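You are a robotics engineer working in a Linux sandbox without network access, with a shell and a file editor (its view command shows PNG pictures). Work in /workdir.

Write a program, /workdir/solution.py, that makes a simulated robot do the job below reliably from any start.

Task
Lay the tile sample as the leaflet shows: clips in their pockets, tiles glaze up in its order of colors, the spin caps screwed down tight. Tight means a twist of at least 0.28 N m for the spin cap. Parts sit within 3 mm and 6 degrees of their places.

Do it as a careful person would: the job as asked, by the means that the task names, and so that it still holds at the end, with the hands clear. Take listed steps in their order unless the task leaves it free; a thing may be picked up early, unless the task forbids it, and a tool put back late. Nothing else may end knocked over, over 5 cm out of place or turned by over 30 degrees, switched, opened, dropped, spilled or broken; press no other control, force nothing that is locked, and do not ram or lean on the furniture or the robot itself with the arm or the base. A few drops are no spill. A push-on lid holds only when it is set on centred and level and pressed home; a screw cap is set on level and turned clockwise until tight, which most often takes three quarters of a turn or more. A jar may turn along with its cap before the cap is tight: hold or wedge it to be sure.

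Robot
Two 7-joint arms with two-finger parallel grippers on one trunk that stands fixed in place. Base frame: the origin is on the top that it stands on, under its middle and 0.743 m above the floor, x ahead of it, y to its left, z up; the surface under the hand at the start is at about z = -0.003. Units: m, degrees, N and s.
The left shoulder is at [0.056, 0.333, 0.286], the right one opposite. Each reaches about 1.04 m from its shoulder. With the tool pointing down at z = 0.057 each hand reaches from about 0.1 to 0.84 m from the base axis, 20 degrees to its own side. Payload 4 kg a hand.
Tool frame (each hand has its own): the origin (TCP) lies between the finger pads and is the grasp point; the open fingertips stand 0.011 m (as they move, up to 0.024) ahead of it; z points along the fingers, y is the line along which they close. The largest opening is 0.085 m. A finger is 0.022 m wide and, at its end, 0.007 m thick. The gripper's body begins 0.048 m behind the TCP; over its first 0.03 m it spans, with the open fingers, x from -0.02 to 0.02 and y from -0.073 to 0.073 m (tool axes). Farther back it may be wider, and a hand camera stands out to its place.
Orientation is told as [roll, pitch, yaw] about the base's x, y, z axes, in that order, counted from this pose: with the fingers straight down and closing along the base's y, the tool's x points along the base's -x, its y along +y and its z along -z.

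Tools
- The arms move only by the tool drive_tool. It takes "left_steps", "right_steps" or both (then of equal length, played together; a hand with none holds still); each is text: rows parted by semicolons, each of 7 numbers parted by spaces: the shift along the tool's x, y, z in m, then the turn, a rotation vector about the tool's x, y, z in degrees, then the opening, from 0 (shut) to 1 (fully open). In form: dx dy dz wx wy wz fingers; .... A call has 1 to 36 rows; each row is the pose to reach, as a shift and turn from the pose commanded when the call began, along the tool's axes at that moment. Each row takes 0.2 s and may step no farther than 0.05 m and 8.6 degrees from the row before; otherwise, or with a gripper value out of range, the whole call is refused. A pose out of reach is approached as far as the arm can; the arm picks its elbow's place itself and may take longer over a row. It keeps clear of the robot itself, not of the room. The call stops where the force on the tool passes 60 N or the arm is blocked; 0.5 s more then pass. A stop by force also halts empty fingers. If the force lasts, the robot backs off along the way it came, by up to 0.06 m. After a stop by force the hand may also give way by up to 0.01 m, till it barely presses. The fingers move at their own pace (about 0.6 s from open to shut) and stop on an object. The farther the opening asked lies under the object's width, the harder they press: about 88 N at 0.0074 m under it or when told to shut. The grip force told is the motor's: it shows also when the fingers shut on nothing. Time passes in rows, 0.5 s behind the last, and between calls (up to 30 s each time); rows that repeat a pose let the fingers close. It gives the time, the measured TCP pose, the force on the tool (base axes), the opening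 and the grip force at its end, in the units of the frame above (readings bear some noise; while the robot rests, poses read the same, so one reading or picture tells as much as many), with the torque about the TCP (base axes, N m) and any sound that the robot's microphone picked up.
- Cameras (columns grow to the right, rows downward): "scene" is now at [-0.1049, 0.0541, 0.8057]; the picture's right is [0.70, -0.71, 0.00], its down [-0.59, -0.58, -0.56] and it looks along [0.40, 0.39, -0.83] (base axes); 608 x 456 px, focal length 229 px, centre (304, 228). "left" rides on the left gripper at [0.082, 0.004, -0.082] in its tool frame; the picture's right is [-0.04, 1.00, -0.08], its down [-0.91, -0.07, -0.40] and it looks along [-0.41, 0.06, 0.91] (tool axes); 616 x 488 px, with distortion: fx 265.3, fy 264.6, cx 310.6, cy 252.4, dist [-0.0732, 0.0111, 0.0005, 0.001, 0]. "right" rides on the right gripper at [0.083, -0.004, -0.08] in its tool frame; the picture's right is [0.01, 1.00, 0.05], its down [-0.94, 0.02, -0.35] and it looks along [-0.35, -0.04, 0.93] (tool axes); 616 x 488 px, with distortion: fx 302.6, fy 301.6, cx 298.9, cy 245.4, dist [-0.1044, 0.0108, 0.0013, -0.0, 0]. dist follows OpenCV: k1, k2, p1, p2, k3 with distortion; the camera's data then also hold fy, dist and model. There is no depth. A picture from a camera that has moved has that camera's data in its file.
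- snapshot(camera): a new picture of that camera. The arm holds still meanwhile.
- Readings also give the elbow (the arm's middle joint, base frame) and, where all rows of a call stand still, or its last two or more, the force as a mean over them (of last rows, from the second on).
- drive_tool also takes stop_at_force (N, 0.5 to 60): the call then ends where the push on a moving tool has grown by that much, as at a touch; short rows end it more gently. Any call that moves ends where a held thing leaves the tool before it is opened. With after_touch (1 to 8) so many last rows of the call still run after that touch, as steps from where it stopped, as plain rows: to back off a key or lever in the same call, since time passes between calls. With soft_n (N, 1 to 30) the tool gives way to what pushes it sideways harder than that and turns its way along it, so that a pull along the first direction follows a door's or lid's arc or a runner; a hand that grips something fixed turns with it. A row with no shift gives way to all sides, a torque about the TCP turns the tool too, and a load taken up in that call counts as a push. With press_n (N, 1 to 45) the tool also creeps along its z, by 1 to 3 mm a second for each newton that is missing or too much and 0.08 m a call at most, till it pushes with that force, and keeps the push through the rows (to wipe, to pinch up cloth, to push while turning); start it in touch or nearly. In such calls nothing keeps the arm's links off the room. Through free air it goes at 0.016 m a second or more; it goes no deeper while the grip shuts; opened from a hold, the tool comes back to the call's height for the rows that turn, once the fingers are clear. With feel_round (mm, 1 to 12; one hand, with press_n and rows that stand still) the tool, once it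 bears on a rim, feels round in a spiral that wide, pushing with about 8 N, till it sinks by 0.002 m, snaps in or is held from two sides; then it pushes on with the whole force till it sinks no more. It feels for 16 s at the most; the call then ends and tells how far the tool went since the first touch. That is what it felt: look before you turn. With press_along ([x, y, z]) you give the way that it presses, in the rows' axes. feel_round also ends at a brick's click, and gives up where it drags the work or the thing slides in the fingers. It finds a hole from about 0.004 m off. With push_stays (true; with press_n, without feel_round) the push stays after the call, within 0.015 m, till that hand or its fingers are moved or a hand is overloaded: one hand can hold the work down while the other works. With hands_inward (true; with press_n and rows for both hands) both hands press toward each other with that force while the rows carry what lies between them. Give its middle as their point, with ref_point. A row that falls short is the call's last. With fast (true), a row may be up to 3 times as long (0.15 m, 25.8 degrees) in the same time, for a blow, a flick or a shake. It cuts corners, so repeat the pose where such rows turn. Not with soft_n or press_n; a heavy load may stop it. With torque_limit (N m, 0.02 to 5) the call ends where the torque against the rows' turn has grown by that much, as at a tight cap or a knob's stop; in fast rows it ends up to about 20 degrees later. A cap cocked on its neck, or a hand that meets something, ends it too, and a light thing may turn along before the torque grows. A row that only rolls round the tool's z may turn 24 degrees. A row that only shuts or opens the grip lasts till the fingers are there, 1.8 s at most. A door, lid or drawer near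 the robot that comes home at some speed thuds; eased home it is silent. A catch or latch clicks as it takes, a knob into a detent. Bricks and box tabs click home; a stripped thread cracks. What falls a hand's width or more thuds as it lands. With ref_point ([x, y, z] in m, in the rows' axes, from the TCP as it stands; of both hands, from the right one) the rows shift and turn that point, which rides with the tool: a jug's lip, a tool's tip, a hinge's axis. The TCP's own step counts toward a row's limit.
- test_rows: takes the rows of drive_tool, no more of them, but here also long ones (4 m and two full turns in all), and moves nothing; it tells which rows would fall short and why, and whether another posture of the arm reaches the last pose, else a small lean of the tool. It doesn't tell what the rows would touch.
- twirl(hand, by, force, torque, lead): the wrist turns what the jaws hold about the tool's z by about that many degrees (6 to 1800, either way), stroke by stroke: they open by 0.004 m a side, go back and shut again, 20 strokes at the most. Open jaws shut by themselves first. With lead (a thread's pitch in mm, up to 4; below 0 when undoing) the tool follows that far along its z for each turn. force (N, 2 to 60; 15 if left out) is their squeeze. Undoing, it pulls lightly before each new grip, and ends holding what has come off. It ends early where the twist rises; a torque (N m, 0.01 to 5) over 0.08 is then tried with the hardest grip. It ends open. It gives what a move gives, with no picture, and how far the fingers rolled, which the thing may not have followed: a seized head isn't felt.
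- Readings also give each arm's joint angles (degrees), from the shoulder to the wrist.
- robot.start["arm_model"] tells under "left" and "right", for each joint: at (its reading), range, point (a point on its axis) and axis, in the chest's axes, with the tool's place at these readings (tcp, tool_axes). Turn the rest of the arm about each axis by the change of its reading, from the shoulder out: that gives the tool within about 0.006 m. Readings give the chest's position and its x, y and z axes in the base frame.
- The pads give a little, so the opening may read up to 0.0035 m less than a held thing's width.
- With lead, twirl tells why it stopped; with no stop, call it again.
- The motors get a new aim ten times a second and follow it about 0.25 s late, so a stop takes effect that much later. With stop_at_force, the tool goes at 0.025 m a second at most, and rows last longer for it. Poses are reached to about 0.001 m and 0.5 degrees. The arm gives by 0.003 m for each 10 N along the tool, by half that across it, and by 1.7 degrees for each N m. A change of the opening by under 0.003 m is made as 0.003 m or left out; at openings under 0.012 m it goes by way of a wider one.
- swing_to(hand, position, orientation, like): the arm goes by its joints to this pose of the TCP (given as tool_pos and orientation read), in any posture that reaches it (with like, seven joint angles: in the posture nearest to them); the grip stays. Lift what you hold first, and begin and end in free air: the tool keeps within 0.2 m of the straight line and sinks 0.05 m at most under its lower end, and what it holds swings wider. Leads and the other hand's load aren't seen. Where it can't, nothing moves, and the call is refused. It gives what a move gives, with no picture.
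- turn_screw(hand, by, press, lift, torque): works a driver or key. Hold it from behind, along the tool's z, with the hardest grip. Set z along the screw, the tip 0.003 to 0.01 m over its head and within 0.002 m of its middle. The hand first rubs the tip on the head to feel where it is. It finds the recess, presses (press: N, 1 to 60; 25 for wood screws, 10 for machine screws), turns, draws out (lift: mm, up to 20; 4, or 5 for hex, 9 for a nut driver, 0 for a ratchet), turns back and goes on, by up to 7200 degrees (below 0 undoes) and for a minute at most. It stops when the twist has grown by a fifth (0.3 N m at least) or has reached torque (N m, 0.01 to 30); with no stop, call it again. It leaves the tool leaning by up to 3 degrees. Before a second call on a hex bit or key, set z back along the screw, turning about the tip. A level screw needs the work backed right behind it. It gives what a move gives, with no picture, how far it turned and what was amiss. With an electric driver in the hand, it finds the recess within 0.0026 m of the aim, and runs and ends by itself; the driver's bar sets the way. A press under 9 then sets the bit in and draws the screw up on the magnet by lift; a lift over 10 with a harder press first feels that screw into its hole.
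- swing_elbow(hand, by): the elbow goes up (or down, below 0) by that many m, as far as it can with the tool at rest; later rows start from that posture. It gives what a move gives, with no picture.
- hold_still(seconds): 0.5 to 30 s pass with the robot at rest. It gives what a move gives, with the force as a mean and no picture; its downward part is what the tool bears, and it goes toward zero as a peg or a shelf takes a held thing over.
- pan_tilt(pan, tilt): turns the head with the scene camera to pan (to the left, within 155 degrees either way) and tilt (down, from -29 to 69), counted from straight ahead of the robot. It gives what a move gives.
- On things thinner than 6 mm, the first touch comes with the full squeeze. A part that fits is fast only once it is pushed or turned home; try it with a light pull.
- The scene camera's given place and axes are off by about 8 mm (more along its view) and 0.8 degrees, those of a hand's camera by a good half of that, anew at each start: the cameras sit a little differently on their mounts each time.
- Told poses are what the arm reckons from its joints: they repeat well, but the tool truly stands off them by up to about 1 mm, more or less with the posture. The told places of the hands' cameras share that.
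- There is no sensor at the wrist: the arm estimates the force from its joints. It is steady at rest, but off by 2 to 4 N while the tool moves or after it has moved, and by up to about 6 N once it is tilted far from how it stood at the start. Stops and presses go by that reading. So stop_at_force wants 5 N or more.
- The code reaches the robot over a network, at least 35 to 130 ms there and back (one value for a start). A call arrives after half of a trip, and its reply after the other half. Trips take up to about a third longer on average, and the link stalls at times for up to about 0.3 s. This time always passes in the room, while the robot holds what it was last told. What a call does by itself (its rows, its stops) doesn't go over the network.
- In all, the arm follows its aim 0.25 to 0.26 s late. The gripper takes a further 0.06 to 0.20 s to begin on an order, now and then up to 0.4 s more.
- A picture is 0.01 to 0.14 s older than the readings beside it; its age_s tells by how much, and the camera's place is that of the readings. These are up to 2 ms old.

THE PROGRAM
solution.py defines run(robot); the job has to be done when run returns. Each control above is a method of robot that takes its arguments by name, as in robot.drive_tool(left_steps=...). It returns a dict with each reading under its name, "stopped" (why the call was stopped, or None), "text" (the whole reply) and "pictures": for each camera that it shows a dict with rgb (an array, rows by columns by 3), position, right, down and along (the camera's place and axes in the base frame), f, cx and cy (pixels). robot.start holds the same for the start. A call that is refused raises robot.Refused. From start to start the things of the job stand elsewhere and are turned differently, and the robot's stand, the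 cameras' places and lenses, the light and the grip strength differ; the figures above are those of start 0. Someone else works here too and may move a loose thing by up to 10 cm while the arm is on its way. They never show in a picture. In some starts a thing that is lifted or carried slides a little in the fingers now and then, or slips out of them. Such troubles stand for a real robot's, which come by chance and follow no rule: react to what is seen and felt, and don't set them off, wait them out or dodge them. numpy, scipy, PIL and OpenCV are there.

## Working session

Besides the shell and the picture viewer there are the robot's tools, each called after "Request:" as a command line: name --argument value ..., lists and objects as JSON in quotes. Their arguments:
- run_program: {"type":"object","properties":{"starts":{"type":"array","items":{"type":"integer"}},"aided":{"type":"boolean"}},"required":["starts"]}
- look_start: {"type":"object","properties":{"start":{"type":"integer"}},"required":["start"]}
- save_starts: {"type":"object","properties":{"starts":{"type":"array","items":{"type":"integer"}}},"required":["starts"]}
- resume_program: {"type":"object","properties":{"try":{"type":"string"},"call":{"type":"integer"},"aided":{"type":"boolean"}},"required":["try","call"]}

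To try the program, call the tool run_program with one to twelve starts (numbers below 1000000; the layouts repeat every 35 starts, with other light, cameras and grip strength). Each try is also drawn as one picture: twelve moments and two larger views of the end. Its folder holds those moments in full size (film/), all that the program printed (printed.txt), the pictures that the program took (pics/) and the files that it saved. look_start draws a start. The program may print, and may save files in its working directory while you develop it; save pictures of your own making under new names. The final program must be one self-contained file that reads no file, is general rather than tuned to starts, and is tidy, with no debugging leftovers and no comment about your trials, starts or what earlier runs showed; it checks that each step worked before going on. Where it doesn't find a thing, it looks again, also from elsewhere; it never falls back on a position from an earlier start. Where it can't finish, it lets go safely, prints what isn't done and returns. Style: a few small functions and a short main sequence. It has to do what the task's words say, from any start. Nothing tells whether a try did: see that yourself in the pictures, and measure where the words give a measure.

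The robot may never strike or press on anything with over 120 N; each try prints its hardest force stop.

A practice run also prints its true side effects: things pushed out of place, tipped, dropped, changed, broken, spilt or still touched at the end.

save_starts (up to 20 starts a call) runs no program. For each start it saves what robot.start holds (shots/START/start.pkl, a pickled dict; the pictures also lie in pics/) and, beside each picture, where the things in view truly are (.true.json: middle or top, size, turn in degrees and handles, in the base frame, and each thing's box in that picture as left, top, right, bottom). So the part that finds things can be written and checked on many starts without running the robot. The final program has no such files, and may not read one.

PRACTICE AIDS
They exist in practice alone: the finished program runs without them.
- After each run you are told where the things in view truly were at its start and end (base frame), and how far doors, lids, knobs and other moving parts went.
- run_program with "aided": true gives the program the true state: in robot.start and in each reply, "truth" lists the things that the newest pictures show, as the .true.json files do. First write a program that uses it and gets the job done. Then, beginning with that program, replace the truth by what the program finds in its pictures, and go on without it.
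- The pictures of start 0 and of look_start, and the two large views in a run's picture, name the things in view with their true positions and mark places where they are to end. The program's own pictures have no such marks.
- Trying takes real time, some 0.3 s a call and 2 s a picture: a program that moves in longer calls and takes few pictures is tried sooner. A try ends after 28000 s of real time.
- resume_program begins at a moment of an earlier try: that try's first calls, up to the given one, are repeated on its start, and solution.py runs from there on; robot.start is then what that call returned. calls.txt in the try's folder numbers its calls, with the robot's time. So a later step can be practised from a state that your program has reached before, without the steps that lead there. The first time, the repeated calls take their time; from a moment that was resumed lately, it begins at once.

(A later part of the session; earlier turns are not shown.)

```bash
cd /workdir && cat src/a_geo.py src/b_models.py src/c_view.py
```

```text
"""Lay the tile sample: clips into their pockets, tiles in the leaflet's order, spin caps tight.

The left hand does the work. Its camera is calibrated on the board, every part is measured by
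fitting its outline to the pictures, and every step is checked by touch and by sight.
Lengths are in metres, angles in degrees; poses are 4 x 4 matrices in the base frame.
"""
import collections
import contextlib
import functools
import itertools

import cv2
import numpy as np
from numpy.linalg import inv, norm
from scipy import ndimage
from scipy.optimize import linear_sum_assignment, minimize
from scipy.spatial import Delaunay, cKDTree
from scipy.spatial.transform import Rotation

UP = np.array([0.0, 0.0, 1.0])


class Trouble(Exception):
    """A step did not work."""


# ---------------------------------------------------------------- poses and shapes

def pose(position=(0, 0, 0), turn=(0, 0, 0)):
    """The pose made of a position and a rotation vector."""
    matrix = np.eye(4)
    matrix[:3, :3] = cv2.Rodrigues(np.radians(np.array(turn, float)))[0]
    matrix[:3, 3] = position
    return matrix


def turned(yaw):
    return pose(turn=(0, 0, yaw))


def raised(place, height):
    return pose((0, 0, height)) @ place


def apply(place, points):
    return np.asarray(points) @ place[:3, :3].T + place[:3, 3]


def turn_of(place):
    return Rotation.from_matrix(place[:3, :3]).as_rotvec(degrees=True)


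def heading(vector):
    return np.degrees(np.arctan2(vector[1], vector[0]))


def tilt_of(place):
    return np.degrees(np.arccos(np.clip(place[2, 2], -1, 1)))


def wrap(angle, period=360):
    return (angle + period / 2) % period - period / 2


def unit(vectors):
    return vectors / np.maximum(norm(vectors, axis=-1, keepdims=True), 1e-12)


def grid(frame, half_x, half_y, step):
    """Points in the frame's x-y plane, x along the rows and y along the columns."""
    x, y = np.meshgrid(*(np.arange(-round(h / step), round(h / step) + 1) * step for h in (half_x, half_y)), indexing="ij")
    return apply(frame, np.dstack([x, y, 0 * x]))


class Shape:
    """Convex solids, each as planes and corners, and points along the edges. A row of `edges`
    holds a point, the edge's direction and the normals of the two faces that meet there."""

    def __init__(self, solids=(), edges=()):
        self.solids = list(solids)
        self.edges = np.reshape(edges, (-1, 4, 3)).astype(float)

    def __add__(self, other):
        return Shape(self.solids + other.solids, np.vstack([self.edges, other.edges]))

    def at(self, place):
        edges = self.edges @ place[:3, :3].T
        edges[:, 0] += place[:3, 3]
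        back = inv(place)
        return Shape([(planes @ back, apply(place, corners)) for planes, corners in self.solids], edges)

    def scaled(self, scale):
        return Shape([(planes * (1, 1, 1, scale), corners * scale) for planes, corners in self.solids],
                     self.edges * [[scale], [1], [1], [1]])

    def without_lines(self):
        return Shape(self.solids, self.edges[norm(self.edges[:, 2] + self.edges[:, 3], axis=1) > 0.1])

    def corners(self):
        return np.vstack([corners for _, corners in self.solids])

    def distance(self, points):
        """About how far each point lies outside the shape."""
        gaps = [(points @ planes[:, :3].T + planes[:, 3]).max(-1) for planes, _ in self.solids]
        return np.min(gaps, axis=0) if gaps else np.ones(points.shape[:-1])

    def hides(self, eye, points, margin):
        """Which points the shape, grown by the margin, hides from the eye."""
        hidden = np.zeros(len(points), bool)
        for planes, _ in self.solids:
            rate = (eye - points) @ planes[:, :3].T + 1e-12
            cut = (margin - points @ planes[:, :3].T - planes[:, 3]) / rate
            hidden |= np.where(rate < 0, cut, 0).max(1) < np.where(rate > 0, cut, 1).min(1)
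        return hidden


def edge(start, end, face, other_face, spacing):
    count = max(1, int(norm(end - start) / spacing))
    return [[start + (end - start) * (k + 0.5) / count, unit(end - start), face, other_face]
            for k in range(count)]


def prism(outline, low, high, spacing=0.003):
    """An upright prism over a counter-clockwise convex outline."""
    foot = np.column_stack([outline, np.full(len(outline), low)])
    rise = (high - low) * UP
    sides = unit(np.cross(np.roll(foot, -1, 0) - foot, UP))
    edges = []
    for a, b, side, last in zip(foot, np.roll(foot, -1, 0), sides, np.roll(sides, 1, 0)):
        edges += edge(a + rise, b + rise, UP, side, spacing) + edge(a, b, -UP, side, spacing)
        edges += edge(a, a + rise, last, side, spacing) if high - low > 2 * spacing else []
    planes = np.vstack([np.column_stack([sides, -(sides * foot).sum(1)]), [0, 0, 1, -high], [0, 0, -1, low]])
    return Shape([(planes, np.vstack([foot, foot + rise]))], edges)


def box(half_x, half_y, low, high, middle=(0, 0), spacing=0.003):
    return prism(np.array([(1, 1), (-1, 1), (-1, -1), (1, -1)]) * (half_x, half_y) + middle, low, high, spacing)


def cylinder(radius, low, high, sides=24, spacing=0.003):
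    angles = np.arange(sides) * 2 * np.pi / sides
    return prism(radius * np.column_stack([np.cos(angles), np.sin(angles)]), low, high, spacing)


def rim(shape, facing=1):
    """The top edges of a prism alone: as they are (1), as those of a hole (-1), or as lines that always show (0)."""
    edges = shape.edges[shape.edges[:, 2, 2] > 0.5].copy()
    edges[:, 3] = edges[:, 3] * facing if facing else -UP
    return Shape([], edges)


def running(shape, axis):
    """The edges that run along that axis."""
    return Shape([], shape.edges[abs(shape.edges[:, 1, axis]) > 0.5])


# ---------------------------------------------------------------- the kit at its nominal size, and the robot

PITCH, RAIL_TOP, POCKET_DEPTH, BOARD_HEIGHT = 0.0537, 0.0036, 0.0022, 0.0147
TILE_TOP, BLADE_TOP, CAP_TOP, LEAD = 0.010, 0.0455, 0.026, 0.004
TIGHT = 0.28 + 0.12  # N m, with a margin for the reading
STROKE, LYING = 90, 108  # the turn of a cap with one grip, and the tilt of a fallen clip or cap
POCKETS = [(PITCH, 0.04), (0, -0.04), (-PITCH, 0.04)]
SLOTS = [(k * PITCH, 0) for k in (1.5, 0.5, -0.5, -1.5)]
FRAME, BED = box(0.1222, 0.0918, -1, RAIL_TOP, spacing=0.008), box(0.1064, 0.076, -1, RAIL_TOP, spacing=0.008)
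HOLLOWS = sum((box(0.0164, 0.0144, -0.01, 0, middle, 0.005) for middle in POCKETS), Shape())
BOARD_LINES = rim(FRAME) + rim(BED, -1) + rim(HOLLOWS, -1) + rim(HOLLOWS.at(pose(-POCKET_DEPTH * UP)))
BOARD = box(0.1222, 0.0918, -BOARD_HEIGHT, RAIL_TOP, spacing=1)
TILE = box(0.0746, 0.0246, 0, 0.0097, spacing=0.005)
SIDES, ENDS = (running(rim(TILE, 0), axis) for axis in (0, 1))
SEAM, SOLE = (running(rim(box(0.075, 0.0246, 0, z, spacing=0.005), 0), 1) for z in (0.0047, 0.0018))
HELD_TILE = sum([running(rim(TILE), 1), SEAM] * 2, Shape(TILE.solids) + SIDES + SOLE)  # the camera sees its end face
SHAPES = {
    "clip": box(0.014, 0.016, 0.0023, 0.0024) + box(0.0055, 0.00125, 0.0024, BLADE_TOP),
    "tile": Shape(box(0.075, 0.025, 0, 0.0097).solids) + SIDES + ENDS + ENDS + ENDS,
    "cap": cylinder(0.02, 0, 0.0024) + cylinder(0.0128, 0.006, CAP_TOP) + rim(cylinder(0.007, 0, CAP_TOP), 0),
}
HUES = {"clip": (53, 18), "cap": (0, 15)}
GLAZES = {"green": (128, 0.35, 1.0), "white": (0, 0, 1.8), "orange": (21, 0.74, 1.5), "blue": (221, 0.53, 1.2)}

MAST = cylinder(0.05, -0.02, 0.055, 8, 1) + box(0.088, 0.026, 0.075, 0.11, (-0.012, 0), 1) + box(0.03, 0.02, 0, 0.4, (-0.012, 0), 1)
BASES = sum((cylinder(0.047, -0.02, 0.33, 8, 1).at(pose((0.06, y, 0))) for y in (0.33, -0.33)), MAST)
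SHOULDER = np.array([0.06, 0.33, 0.286])
WRIST = np.array([0, 0, -0.3095])
DOWN = pose(turn=(180, 0, 0))
BACK = pose(-0.07 * UP)


def fingertip(width):
    """How far the fingertips stand ahead of the TCP."""
    return np.interp(width, [0, 0.025, 0.05, 0.07, 0.085], [0.024, 0.0238, 0.0208, 0.0162, 0.011])


def fingers(width, spacing=1):
    tip = fingertip(width)
    shape = box(0.025, 0.07, -0.1, -0.056, spacing=spacing)
    for side in (-1, 1):
        shape += box(0.011, 0.004, tip - 0.038, tip, (0, side * (width / 2 + 0.0036)), spacing)
        shape += box(0.02, 0.016, -0.06, tip - 0.025, (0, side * (width / 2 + 0.017)), spacing)
    return shape


@functools.cache
def hand_points(width):
    """Points over the hand's surface in the tool frame, with its wrist and camera."""
    tip = fingertip(width)
    shape = cylinder(0.047, -0.34, -0.08, 14, 0.015) + box(0.022, 0.066 + width / 10, -0.11, -0.046, spacing=0.01)
    shape += box(0.022, 0.022, -0.115, -0.07, (0.087, 0), 0.01) + box(0.018, 0.048, -0.18, -0.135, (0.058, 0), 0.01)
    for side in (-1, 1):
        shape += box(0.011, 0.0038, tip - 0.038, tip, (0, side * (width / 2 + 0.0038)), 0.0035)
        shape += box(0.007, 0.002, tip - 0.038, tip - 0.009, (0, side * (width / 2 + 0.01)), 0.005)
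        shape += box(0.021, 0.018, -0.05, tip - 0.036, (0, side * (width / 2 + 0.02)), 0.006)
    return np.vstack([shape.edges[:, 0], shape.corners()])


# ---------------------------------------------------------------- pictures and outline fitting

class View:
    """A picture with its camera. `cover` is the shape of the fingers in front of it."""

    def __init__(self, picture, mount=np.eye(4), cover=Shape()):
        self.picture = picture
        axes = np.column_stack([picture[key] for key in ("right", "down", "along")])
        self.told = pose(picture["position"], Rotation.from_matrix(axes).as_rotvec(degrees=True))
        self.camera = self.told @ mount
        self.cover = cover + BASES
        self.focal = np.array([picture["f"], picture.get("fy", picture["f"])])
        self.centre = np.array([picture["cx"], picture["cy"]]) - 0.5
        self.lens = np.array(picture.get("dist", np.zeros(5)), float)

    def rgb(self):
        return cv2.GaussianBlur(np.asarray(self.picture["rgb"], np.float32), (0, 0), 0.7)

    def covered(self):
        """The pixels that show the robot itself."""
        mask = np.zeros(self.rgb.shape[:2], np.uint8)
        for _, corners in self.cover.solids:
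            points = np.linspace(*np.split(corners, 2), 12).reshape(-1, 3)
            points = points[unit(points - self.eye) @ self.camera[:3, 2] > 0.4]
            if len(points):
                cv2.fillConvexPoly(mask, cv2.convexHull(np.int32(self.project(points) * 16)), 255, shift=4)
        return cv2.dilate(mask, np.ones((13, 13)))

    @property
    def eye(self):
        return self.camera[:3, 3]

    def project(self, points):
        local = (points - self.eye) @ self.camera[:3, :3]
        x, y = np.moveaxis(local[..., :2] / np.maximum(local[..., 2:], 1e-3), -1, 0).clip(-2.5, 2.5)
        k1, k2, p1, p2, k3 = self.lens
        r = np.minimum(x * x + y * y, 3.5)
        gain = 1 + r * (k1 + r * (k2 + r * k3)) + 2 * (p1 * y + p2 * x)
        return np.stack([x * gain + p2 * r, y * gain + p1 * r], -1) * self.focal + self.centre

    def rays(self, pixels):
        plain = cv2.undistortPoints(((pixels - self.centre) / self.focal).reshape(-1, 1, 2), np.eye(3), self.lens)
        return np.insert(plain.reshape(pixels.shape), 2, 1, axis=-1) @ self.camera[:3, :3].T

    def holds(self, pixels, border=4):
        return ((pixels >= border) & (pixels < np.array(self.rgb.shape[1::-1]) - 1 - border)).all(-1)

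    def sample(self, pixels, image=None):
        """The picture's values at a two-dimensional array of pixels."""
        image = self.rgb if image is None else image
        return cv2.remap(image, pixels.astype(np.float32), None, cv2.INTER_LINEAR, borderMode=cv2.BORDER_REPLICATE)

    def colours(self, points, image=None):
        """The picture's values at a grid of points; NaN where it does not show them."""
        pixels = self.project(points)
        values = self.sample(pixels, image)
        values[~self.holds(pixels) | (self.sample(pixels, self.covered) > 0)] = np.nan
        return values


def outline(view, shape, place, others):
    """The edge points that show against their background: in the shape's frame, as pixels, and their normals."""
    solid = shape.at(place)
    points, along, face, other_face = np.moveaxis(solid.edges, 1, 0)
    sight = unit(view.eye - points)
    keep = np.flatnonzero(((sight * face).sum(1) * (sight * other_face).sum(1) < 0) & view.holds(view.project(points)))
    behind = points - 0.1 * sight * (norm(face + other_face, axis=1, keepdims=True) > 0.1)
    keep = keep[~solid.hides(view.eye, behind[keep], -1e-4) & ~view.cover.hides(view.eye, points[keep], 0.0015)
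                & ~others.hides(view.eye, points[keep], 0.001)]
    pixels = view.project(points[keep])
    normals = unit(view.project(points[keep] + 1e-4 * along[keep]) - pixels)[:, ::-1] * (1, -1)
    outward = view.project(points[keep] + 1e-4 * (face + other_face)[keep]) - pixels
    return shape.edges[keep, 0], pixels, normals * np.where((outward * normals).sum(1) < 0, -1, 1)[:, None]


def match_edges(view, shape, place, others, reach):
    """Shift the whole outline onto the picture's edges, then find the step in colour next to each of its
    points. Gives points, pixels, normals and weights."""
    points, pixels, normals = outline(view, shape, place, others)
    if len(points) == 0:
        return points, pixels, normals, np.zeros(0)
    offsets = np.arange(-reach - 1, reach + 1.1, 0.25)
    profile = view.sample(pixels[:, None] + offsets[:, None] * normals[:, None])
    slope = 4 * ndimage.gaussian_filter1d(profile, 2, axis=1, order=1, mode="nearest")
    sharp = norm(slope - 0.6 * slope.mean(-1, keepdims=True), axis=-1)
    peak = (sharp[:, 1:-1] > sharp[:, :-2]) & (sharp[:, 1:-1] >= sharp[:, 2:])
    shifts = grid(np.eye(4), reach, reach, reach / 8)[..., :2].reshape(-1, 2)
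    moves = normals @ shifts[norm(shifts, axis=1) <= reach].T
    support = np.take_along_axis(np.minimum(sharp, 12), np.int32(4 * (moves - offsets[0]) + 0.5), 1)
    common = moves[:, (support * (1 - 0.25 * (moves / reach) ** 2)).sum(0).argmax(), None]
    best = (peak * sharp[:, 1:-1] * np.exp(-((offsets[1:-1] - common) / (1 + reach / 3)) ** 2)).argmax(1) + 1
    before, here, after = (sharp[np.arange(len(best)), best + k] for k in (-1, 0, 1))
    found = offsets[best] + np.clip(0.125 * (after - before) / np.maximum(2 * here - before - after, 1e-6), -0.2, 0.2)
    return points, pixels + found[:, None] * normals, normals, np.clip(here / 5 - 0.4, 0, 1)


def misfit(view, matches, place):
    points, pixels, normals, weights = matches
    return ((view.project(apply(place, points)) - pixels) * normals).sum(1) * weights


def fit(views, shape, place, freedom, others=Shape(), reaches=(8, 5, 3, 2)):
    """Refine a pose until the shape's outline lies on the pictures' edges. `freedom` tells how far it is
    expected to be off along and about its own axes. Gives the pose and the share of the outline that fits."""
    def moved(step):
        return place @ pose(*np.split(step * freedom, 2))

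    def errors(step):
        return np.concatenate([misfit(view, match, moved(step)) for view, match in zip(views, matches)])

    step = np.zeros(6)
    for reach in reaches:
        matches = [match_edges(view, shape, moved(step), others, reach) for view in views]
        step = robust_solve(errors, step, reach / 4)
    return moved(step), share_fitted(errors(step), matches)


def share_fitted(errors, matches):
    weights = np.concatenate([match[3] for match in matches])
    return ((abs(errors) < 1.3 * weights) & (weights > 0.3)).sum() / max(len(weights), 12)


def robust_solve(errors, step, tolerance):
    """Least squares that ignores errors far over the tolerance and holds each unknown loosely near zero."""
    for _ in range(2):
        error = errors(step)
        slope = np.column_stack([(errors(step + 1e-3 * axis) - error) * 1e3 for axis in np.eye(len(step))])
        change = np.zeros(len(step))
        for _ in range(4):
            weighted = slope.T / (1 + ((error + slope @ change) / tolerance) ** 2)
            change = -np.linalg.solve(weighted @ slope + np.eye(len(step)), weighted @ error + step)
        step = step + change
    return step
```

```bash
cd /workdir && cat src/d_board.py src/e_parts.py src/f_hand.py
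```

```text
# ---------------------------------------------------------------- the board and the leaflet

def middle_value(stack, share=0.5):
    """The quantile over the first axis, leaving out NaN."""
    count = np.isfinite(stack).sum(0, keepdims=True)
    return np.take_along_axis(np.sort(stack, 0), np.int32(np.maximum(count - 1, 0) * share), 0)[0]


def unlikeness(colour):
    """How far a colour, taken relative to the table's, lies from each of the glazes."""
    hue, saturation, value = np.vstack([cv2.cvtColor(np.float32([[colour]]), cv2.COLOR_RGB2HSV)[0], *GLAZES.values()]).T
    tint, light = saturation * np.exp(1j * np.radians(hue)), 0.4 * np.log(value + 0.01)
    return np.nan_to_num(np.hypot(abs(tint[1:] - tint[0]), light[1:] - light[0]), nan=1)


def find_board(views):
    """Match the pattern of the wooden rails and pockets. Gives the score, the pose and the scale."""
    step = 0.004
    points = grid(pose((0.35, 0.2, 0.012)), 0.45, 0.8, step)
    colour = np.log(np.nan_to_num(middle_value([view.colours(points) for view in views])) + 10)
    wood = np.minimum(cv2.morphologyEx(1.5 * colour[..., 0] - colour[..., 2], cv2.MORPH_TOPHAT, np.ones((11, 11))), 0.4)
    wood[::2] += 0.01
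    found = []
    for yaw, scale in itertools.product(range(-24, 25, 2), np.arange(0.88, 1.13, 0.03)):
        local = grid(pose(-0.005 * UP, -yaw * UP), 0.17, 0.17, step) / scale
        frame, bed, hollows = (np.clip(0.5 - shape.distance(local) / step, 0, 1) for shape in (FRAME, BED, HOLLOWS))
        score = cv2.matchTemplate(wood, np.float32(frame - bed + hollows), cv2.TM_CCOEFF_NORMED,
                                  mask=np.float32(FRAME.distance(local) < 0.01))
        at = np.add(np.unravel_index(score.argmax(), score.shape), len(local) // 2)
        found.append((score.max(), pose(points[tuple(at)], yaw * UP), scale))
    return max(found, key=lambda entry: entry[0])


def calibrate(views, board, scale, mount, height_doubt):
    """Solve for the board's pose, the kit's scale and how the camera truly sits, all at once.
    Gives them with the share of the board's lines that fit."""
    freedom = np.array([0.01, 0.01, height_doubt, 0.05, 0.05, 2] + [0.005] * 3 + [0.5] * 3 + [0.03])

    def unpack(step):
        shift, turn, slip, twist, growth = np.split(step * freedom, [3, 6, 9, 12])
        for view in views:
            view.camera = view.told @ mount @ pose(slip, twist)
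        return board @ pose(shift, turn), scale + growth[0], mount @ pose(slip, twist)

    def errors(step):
        place, size, _ = unpack(step)
        stretched = place @ np.diag([size / matched_size] * 3 + [1])
        return np.concatenate([misfit(view, match, stretched) for view, match in zip(views, matches)])

    step = np.zeros(13)
    for reach in (14, 10, 6, 4, 3, 2, 2):
        matched_place, matched_size, _ = unpack(step)
        matches = [match_edges(view, BOARD_LINES.scaled(matched_size), matched_place, Shape(), reach) for view in views]
        step = robust_solve(errors, step, reach / 4)
    return *unpack(step), share_fitted(errors(step), matches)


def find_sheet(views, board, table):
    """The leaning plane behind the board in which the pictures agree on the print.
    Its x runs down the sheet, its y to the reader's right, and its origin is on the table."""
    def plane(distance, yaw, lean):
        foot = apply(board, (distance / 100, 0, table - board[2, 3]))
        return pose(foot) @ turned(heading(board[:, 0]) + 180 + 3 * yaw) @ pose(turn=(0, 60 + 3 * lean, 0))

    def discord(numbers, step):
        points = grid(plane(*numbers) @ pose((-0.11, 0, 0)), 0.1, 0.15, step)
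        greys = [np.log(view.colours(points).sum(-1) + 60) for view in views]
        prints = np.array([cv2.GaussianBlur(grey, (3, 3), 1) - cv2.GaussianBlur(grey, (9, 9), 4) for grey in greys]).clip(-0.2, 0.2)
        power = np.nansum(prints ** 2, 0)
        return (power - np.nansum(prints, 0) ** 2).sum() / ((power * (np.isfinite(prints).sum(0) - 1)).sum() + 1)

    best = min(itertools.product(np.arange(12, 32, 0.8), range(-4, 5), [0]), key=lambda n: discord(n, 0.008))
    best = minimize(discord, best, (0.003,), "Nelder-Mead",
                    options=dict(initial_simplex=best + 0.5 * np.eye(4, 3), xatol=0.02, fatol=0.001))
    return plane(*best.x)


def read_leaflet(views, sheet):
    """The space that the leaflet takes up, and the tile colours in its plan from above, far to near."""
    step = 0.0015
    points = grid(sheet @ pose((-0.1, 0, 0)), 0.1, 0.45, step)
    page = np.nan_to_num(middle_value([view.colours(points) for view in views], 0.7))
    light = np.log(page.min(-1) + 20)
    ink = ndimage.binary_fill_holes(cv2.morphologyEx(light, cv2.MORPH_BLACKHAT, np.ones((1, 91))) > 0.4)
    _, _, blobs, _ = cv2.connectedComponentsWithStats(np.uint8(ndimage.binary_opening(ink, np.ones((17, 17)))))
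    plans = [(x, y, w, h) for x, y, w, h, area in blobs[1:] if area > 0.9 * w * h and 35 < w < 85 and 1.2 < h / w < 1.5]
    if len(plans) != 1:
        raise Trouble("the leaflet's plan cannot be read")
    x, y, w, h = plans[0]
    rows = [round(y + h * (0.5 - slot / 0.2444)) for slot, _ in SLOTS]
    paper = np.median(page[y:y + h, x + w + 3:x + w + 12], (0, 1))
    stripes = [np.median(page[row - 2:row + 3, x + w // 7:x + w - w // 7], (0, 1)) for row in rows]
    _, order = linear_sum_assignment([unlikeness(2 * stripe / paper) for stripe in stripes])
    rise = ndimage.gaussian_filter1d(np.quantile(light[30:-6], 0.8, axis=0), 2, order=1)
    across = (np.arange(len(rise)) - x) / w
    left, right = (rise * (abs(across + 3.8) < 0.35)).argmax(), (rise * (abs(across - 1.6) < 0.2)).argmin()
    width = (right - left) * step
    section = np.array([(0, 0), (-0.73, 0), (-0.23, -0.41)]) * width
    stand = prism(section, -width / 2, width / 2, 1).at(sheet @ pose((0, (left + right) * step / 2 - 0.45, 0), (90, 0, 0)))
    return stand, [list(GLAZES)[k] for k in order]


# ---------------------------------------------------------------- finding the parts

ON_LEVEL = np.array([0.003, 0.003, 0.0001, 0.01, 0.01, 8])
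ANY_WAY = np.array([0.003, 0.003, 0.003, 5, 5, 5])


class Part:
    """A clip, tile or cap. Its pose has its origin in the middle of its underside."""

    def __init__(self, kind, place, scale):
        self.kind, self.name, self.place, self.shape, self.score = kind, kind, place, SHAPES[kind].scaled(scale), 0
        self.skin = np.vstack([self.shape.edges[:, 0], self.shape.edges[:, 0] * (1, 1, 0)])

    @property
    def solid(self):
        return self.shape.at(self.place)


def solids(parts, start=Shape()):
    return sum((part.solid for part in parts), start)


def consensus(values):
    """The mean over the views, held down where few of them show the point."""
    return np.nansum(values, 0) / np.maximum(np.isfinite(values).sum(0), 3)


def coloured(view, kind, neutral):
    hue, saturation, value = cv2.split(cv2.cvtColor(np.float32(view.rgb / neutral), cv2.COLOR_RGB2HSV))
    return np.float32((abs(wrap(hue - HUES[kind][0])) < HUES[kind][1]) & (saturation > 0.48) & (value > 0.3))


def measure(views, part, freedom, others, neutral, reaches=(5, 3, 2, 2)):
    """Fit the part to the views, and score it by how well its outline and its colour agree with them."""
    part.place, share = fit(views, part.shape, part.place, freedom, others, reaches)
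    if part.kind == "tile":
        face = [view.colours(grid(part.place @ pose(0.009 * UP), 0.06, 0.01, 0.01)) for view in views]
        distances = unlikeness(middle_value(np.reshape(face, (-1, 3)), 0.4) / neutral)
        part.name, part.score = list(GLAZES)[distances.argmin()] + " tile", share - max(distances.min() - 0.2, 0)
        return part
    sides = [np.zeros((1, 2))]
    for view in views:
        _, pixels, normals = outline(view, part.shape.without_lines(), part.place, others)
        if len(pixels):
            sides.append(view.sample(pixels[:, None] + normals[:, None] * [[-1.5], [3]], coloured(view, part.kind, neutral)))
    part.score = (share + np.vstack(sides).mean(0) @ (1, -1)) / 2
    return part


def tile_guesses(views, level, scale):
    """Poses on that level where the pictures show four edges that make a tile."""
    step = 0.0025
    points = grid(raised(level, 0.009 * scale), 0.45, 0.55, step)
    slopes = (np.gradient(np.log(view.colours(points) + 20), axis=(0, 1)) for view in views)
    field = consensus([np.dstack([(dx ** 2 - dy ** 2).sum(-1), (2 * dx * dy).sum(-1)])
                       / ((dx ** 2 + dy ** 2).sum(-1, keepdims=True) + 0.003) for dx, dy in slopes])
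    scores = []
    for yaw in range(0, 180, 3):
        spots, along, _, _ = np.moveaxis(SHAPES["tile"].scaled(scale).at(turned(yaw)).edges, 1, 0)
        x, y, _ = np.cross(along, UP).T
        kernel = np.zeros((75, 75, 2))
        np.add.at(kernel, tuple(np.int32(spots[:, :2] / step + 37.5).T), np.column_stack([x * x - y * y, 2 * x * y]))
        scores.append(sum(cv2.filter2D(np.float32(field[..., k]), -1, kernel[..., k]) for k in (0, 1)) / len(spots))
    best, yaws = np.max(scores, 0), 3 * np.argmax(scores, 0) + heading(level[:, 0])
    peaks = (best == ndimage.maximum_filter(best, 21)) & (best > 0.4)
    return [pose(point - 0.009 * scale * UP, yaw * UP) for point, yaw in zip(points[peaks], yaws[peaks])]


def lumps(views, masks, level, known):
    """Clumps of points in space that most views show in the masks."""
    space = np.array([grid(raised(level, z), 0.45, 0.55, 0.003) for z in np.arange(0.002, 0.06, 0.004)])
    solid = np.array([consensus([view.colours(layer, mask) for view, mask in zip(views, masks)]) for layer in space]) > 0.6
    solid[solid] = np.minimum(known.distance(space[solid]), known.distance(space[solid] - 0.007 * UP)) > 0.003
    labels, count = ndimage.label(ndimage.binary_dilation(solid.any(0)))
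    clumps = [space[solid & (labels == label)] for label in range(1, count + 1)]
    return [clump for clump in clumps if 6 < len(clump) < 2500]


def best_overlap(views, masks, shape, middle, tilt):
    """The pose with that tilt, near the middle, in which the shape lies best within the masks."""
    inside = np.vstack([np.linspace(corners, corners.mean(0), 6)[1:4].reshape(-1, 3) for _, corners in shape.solids])
    places = [pose(middle + shift, yaw * UP) @ pose(turn=tilt) @ pose(-height * UP) for yaw in range(0, 360, 12)
              for height in (0.003, 0.007, 0.011, 0.016, 0.022, 0.03)
              for shift in grid(np.eye(4), 0.003, 0.003, 0.003).reshape(-1, 3)]
    spots = np.array([apply(place, inside) for place in places])
    soft = [view.colours(spots, cv2.blur(mask, (5, 5))) for view, mask in zip(views, masks)]
    return places[consensus(soft).mean(1).argmax()]


def candidates(views, kind, level, scale, neutral, known):
    """Measured guesses for parts of a kind. Those that do not stand flat on the table need a better fit."""
    def tried(place, freedom, doubt):
        part = measure(views, Part(kind, place, scale), freedom, known, neutral)
        part.score -= doubt
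        return part

    if kind == "tile":
        yield from (tried(place, ON_LEVEL, 0) for place in tile_guesses(views, level, scale))
        for height in (0.007, BOARD_HEIGHT, 0.023):
            yield from (tried(place, ANY_WAY, 0.15) for place in tile_guesses(views, raised(level, height * scale), scale))
        return
    masks = [coloured(view, kind, neutral) for view in views]
    for lump in lumps(views, masks, level, known):
        place = best_overlap(views, masks, SHAPES[kind].scaled(scale), lump.mean(0), (0, 0, 0))
        places = [place @ turned(yaw) for yaw in (range(0, 180, 30) if kind == "clip" else [0])]
        standing = [tried(raised(place, level[2, 3] - place[2, 3]), ON_LEVEL, 0) for place in places]
        yield from standing
        if max(part.score for part in standing) < 0.85:
            for place, height in itertools.product(places, (BOARD_HEIGHT, BOARD_HEIGHT + TILE_TOP)):
                yield tried(raised(place, level[2, 3] + height * scale - place[2, 3]), ANY_WAY / 3, 0.05)
            for tilt in ((LYING, 0, 0), (0, LYING, 0) if kind == "clip" else (180, 0, 0)):
                places.append(best_overlap(views, masks, SHAPES[kind].scaled(scale), lump.mean(0), tilt))
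            yield from (tried(place, ANY_WAY, 0.1) for place in places)


def find_parts(views, wanted, level, scale, neutral, fixed):
    """Those of the wanted tiles, clips and caps that the views show."""
    parts = []
    for kind in (kind for kind in ("tile", "clip", "cap") if any(kind in name for name in wanted)):
        for part in sorted(candidates(views, kind, level, scale, neutral, solids(parts, fixed)), key=lambda p: -p.score):
            core = 0.6 * part.solid.edges[:, 0] + 0.4 * part.solid.corners().mean(0)
            alike = [other for other in parts if other.kind == kind]
            apart = fixed.distance(core).min() > 0 and solids(alike).distance(core).min() > 0.003 * (kind != "tile")
            if part.score > 0.5 and apart and [other.name for other in alike].count(part.name) < wanted.count(part.name):
                parts.append(part)
    return parts


def relief(view, neighbours):
    """Points in space on the edges that the view shows, by stereo with views from close beside it."""
    pixels = np.dstack(np.meshgrid(*(np.arange(0, size, 2) for size in view.rgb.shape[1::-1])))
    rays = view.rays(pixels)
    depths = 1 / np.linspace(1.3, 11, 90)

    def detail(source, depth):
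        grey = np.log(source.colours(view.eye + depth * rays).sum(-1) + 60)
        return grey - cv2.GaussianBlur(grey, (5, 5), 2)

    own = detail(view, 1)
    costs = [sum(abs(detail(other, depth) - own) for other in neighbours) for depth in depths]
    costs = np.nan_to_num([cv2.GaussianBlur(cost, (7, 7), 2) for cost in costs], nan=9)
    best, least = costs.argmin(0), costs.min(0)
    rival = np.where(abs(np.arange(len(depths))[:, None, None] - best) > 4, costs, 9).min(0)
    sure = (least + 0.01 < 0.6 * rival) & (least + 0.01 < 1.3 * cv2.GaussianBlur(abs(own), (7, 7), 2))
    points = (view.eye + depths[best, None] * rays)[sure]
    return points[cKDTree(points).query_ball_point(points, 0.01, return_length=True) > 10]


# ---------------------------------------------------------------- the hand

def stance_of(tool):
    """The pose as the arm sees it: the wrist's bearing and distance from the shoulder's axis, the TCP's height,
    where the camera faces (0 is outward) and the tool's lean. Moves that are straight in these suit the joints."""
    wrist = apply(tool, WRIST) - SHOULDER
    local = turned(-heading(wrist)) @ tool @ DOWN
    lean = unit(np.array([-local[1, 2], local[0, 2], 0])) * tilt_of(local)
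    return np.array([heading(wrist), norm(wrist[:2]), tool[2, 3], heading((pose(turn=-lean) @ local)[:, 0]), *lean[:2]])


def tool_at(stance):
    bearing, distance, height, facing, *lean = stance
    tool = pose(SHOULDER, bearing * UP) @ pose((distance, 0, 0), (*lean, 0)) @ turned(facing) @ DOWN @ pose(-WRIST)
    return raised(tool, height - tool[2, 3])


def straight(start, end, step=0.03, turn=8):
    change = inv(start) @ end
    shift, twist = change[:3, 3], turn_of(change)
    count = int(max(norm(shift) / step, norm(twist) / turn)) + 1
    return [start @ pose(shift * share, twist * share) for share in np.linspace(0, 1, count + 1)[1:]]


def sweep(start, end, bulge=0, arch=0):
    """Poses from start to end round the shoulder, bulging outward and arching upward on the way."""
    first, last = stance_of(start), stance_of(end)
    count = int((abs(last - first) / (2.5, 0.02, 0.02, 4.5, 4, 4)).max() + np.hypot(bulge, arch) / 0.015) + 1
    phases = np.linspace(0, np.pi, count + 1)[1:, None]
    stances = first + (last - first) * np.sin(phases / 2) ** 2 + np.array([0, bulge, arch, 0, 0, 0]) * np.sin(phases)
    stances[:, 1] = np.maximum(stances[:, 1], min(first[1], last[1], 0.265))
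    return [tool_at(stance) for stance in stances]


def lookout(point, facing, pitch=0, most_lean=10):
    """A tool pose for a picture, as near to the point as the arm gets with a slight lean."""
    offset = point - SHOULDER
    rise = offset[2] - WRIST[2]
    distance = np.clip(norm(offset[:2]), 0.265, np.sqrt(0.62 ** 2 - rise ** 2))
    lean = np.clip(np.degrees((distance - norm(offset[:2])) / -WRIST[2]), -20, most_lean)
    return tool_at([heading(offset), distance, point[2], facing, 0, lean]) @ pose(turn=(0, pitch, 0))


class Hand:
    """The left hand. `aim` is the pose last commanded, `load` the part held and `hold` its pose in the tool frame."""

    def __init__(self, robot):
        self.robot, self.reply = robot, robot.start
        self.aim, self.opening = self.tool, self.read("width")
        self.mount, self.load, self.hold = np.eye(4), None, np.eye(4)

    def read(self, name):
        return self.reply["left_" + name]

    @property
    def tool(self):
        turn = Rotation.from_euler("xyz", self.read("orientation"), degrees=True).as_rotvec(degrees=True)
        return pose(self.read("tool_pos"), turn) @ turned(180) @ DOWN

    @property
    def twist(self):
        return self.read("ft_torque")[2]

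    def rows(self, path):
        """The path as rows, whose turns run on past half a circle."""
        rows, last = [], np.zeros(3)
        for change in inv(self.aim) @ np.array(path):
            turn = turn_of(change)
            last = turn if norm(turn - last) < 180 else turn - 360 * unit(turn)
            rows.append(" ".join(f"{value:.5f}" for value in (*change[:3, 3], *last, np.clip(self.opening / 0.085, 0, 1))))
        return ";".join(rows)

    def reaches(self, path):
        try:
            verdict = self.robot.test_rows(left_steps=self.rows(path[::-(len(path) // 36 + 1)][::-1]))["text"]
            self.why = verdict[verdict.find('('):][:110] #D
            return "fall short" not in verdict
        except self.robot.Refused:
            return False

    def drive(self, poses, step=0.045, turn=8, **options):
        """Move through the poses. Tells whether one of the options ended the move; any other stop is a trouble."""
        path = [row for start, end in zip([self.aim, *poses], poses) for row in straight(start, end, step, turn)]
        for first in range(0, len(path), 36):
            rows = path[first:first + 36]
            self.reply = self.robot.drive_tool(left_steps=self.rows(rows), **options)
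            stopped, short = self.reply["stopped"], "out of reach" in self.reply["text"]
            self.aim = self.tool if stopped or short or "press_n" in options else rows[-1]
            if short or (stopped and 'asked' not in stopped): log('   !', stopped, self.reply['text'][:150] if short else '') #D
            noise(self.reply) #D
            if short or (stopped and not options):
                raise Trouble(stopped or "the arm fell short")
            if stopped:
                return True
        return False

    def settle(self, goal, within=0.0004):
        """Move to the goal and correct until the readings agree with it across the table."""
        self.drive([goal], 0.01)
        for _ in range(6):
            error = inv(self.tool) @ goal
            if abs(self.tool - goal)[:2, 3].max() < within and norm(error[:3, 3]) < 0.001 and norm(turn_of(error)) < 0.5:
                break
            self.drive([self.aim @ pose(0.7 * error[:3, 3], 0.7 * turn_of(error))])
            self.aim = goal

    def feel(self, goal, step=0.001, force=6):
        """Move toward the goal until the hand bears on something, twice at the same spot. Tells whether it did."""
        spot = np.inf
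        while self.drive([goal], step, stop_at_force=force):
            if norm(self.tool[:3, 3] - spot) < 0.003:
                return True
            spot = self.tool[:3, 3]
        return False

    def press(self, force, shift=0 * UP, **options):
        """Press straight down, moving by the shift, until the hand sinks no more. Gives the height at which it ends."""
        for _ in range(6):
            height = self.tool[2, 3]
            path = [pose(shift * share) @ self.aim for share in np.linspace(0, 1, 5 + int(norm(shift) / 0.005))]
            self.drive(path, press_n=force, press_along=list(-self.aim[2, :3]), **options)
            if height - self.tool[2, 3] < 0.0005:
                break
            shift, options = 0 * UP, {}
        return self.tool[2, 3]

    def bringing(self, place):
        """The tool pose that has the load at that place."""
        return place @ inv(self.hold)

    def grip(self, opening):
        self.opening = opening
        self.drive([self.aim])

    def look(self):
        self.reply = self.robot.hold_still(seconds=0.5)
        picture = self.robot.snapshot(camera="left")["pictures"]["left"]
        open('looks.txt', 'a').write(' '.join(map(str, [self.reply['clock'], self.read('width'), *self.tool.ravel(), *self.hold.ravel()])) + '\n') #D
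        return View(picture, self.mount, fingers(self.read("width")).at(self.tool))

    def look_from(self, shift):
        goals = (self.aim @ pose(sign * np.array(shift)) for sign in (1, -1))
        self.drive([next((goal for goal in goals if self.reaches([goal])), self.aim)])
        return self.look()

    def raise_elbow(self):
        self.reply = self.robot.swing_elbow(hand="left", by=0.2)

    def swing(self, side, position, bearing):
        """Bring an arm into its plain posture, elbow up, with the camera to one side, if it finds a way."""
        with contextlib.suppress(self.robot.Refused):
            self.reply = self.robot.swing_to(hand=side, position=list(position), orientation=[0, 0, wrap(bearing + 90)],
                                             like=[-bearing, 5, 0, 90, 0, 85, 90])
            self.aim = self.tool
            return #D
        log('SWING REFUSED', side) #D
```

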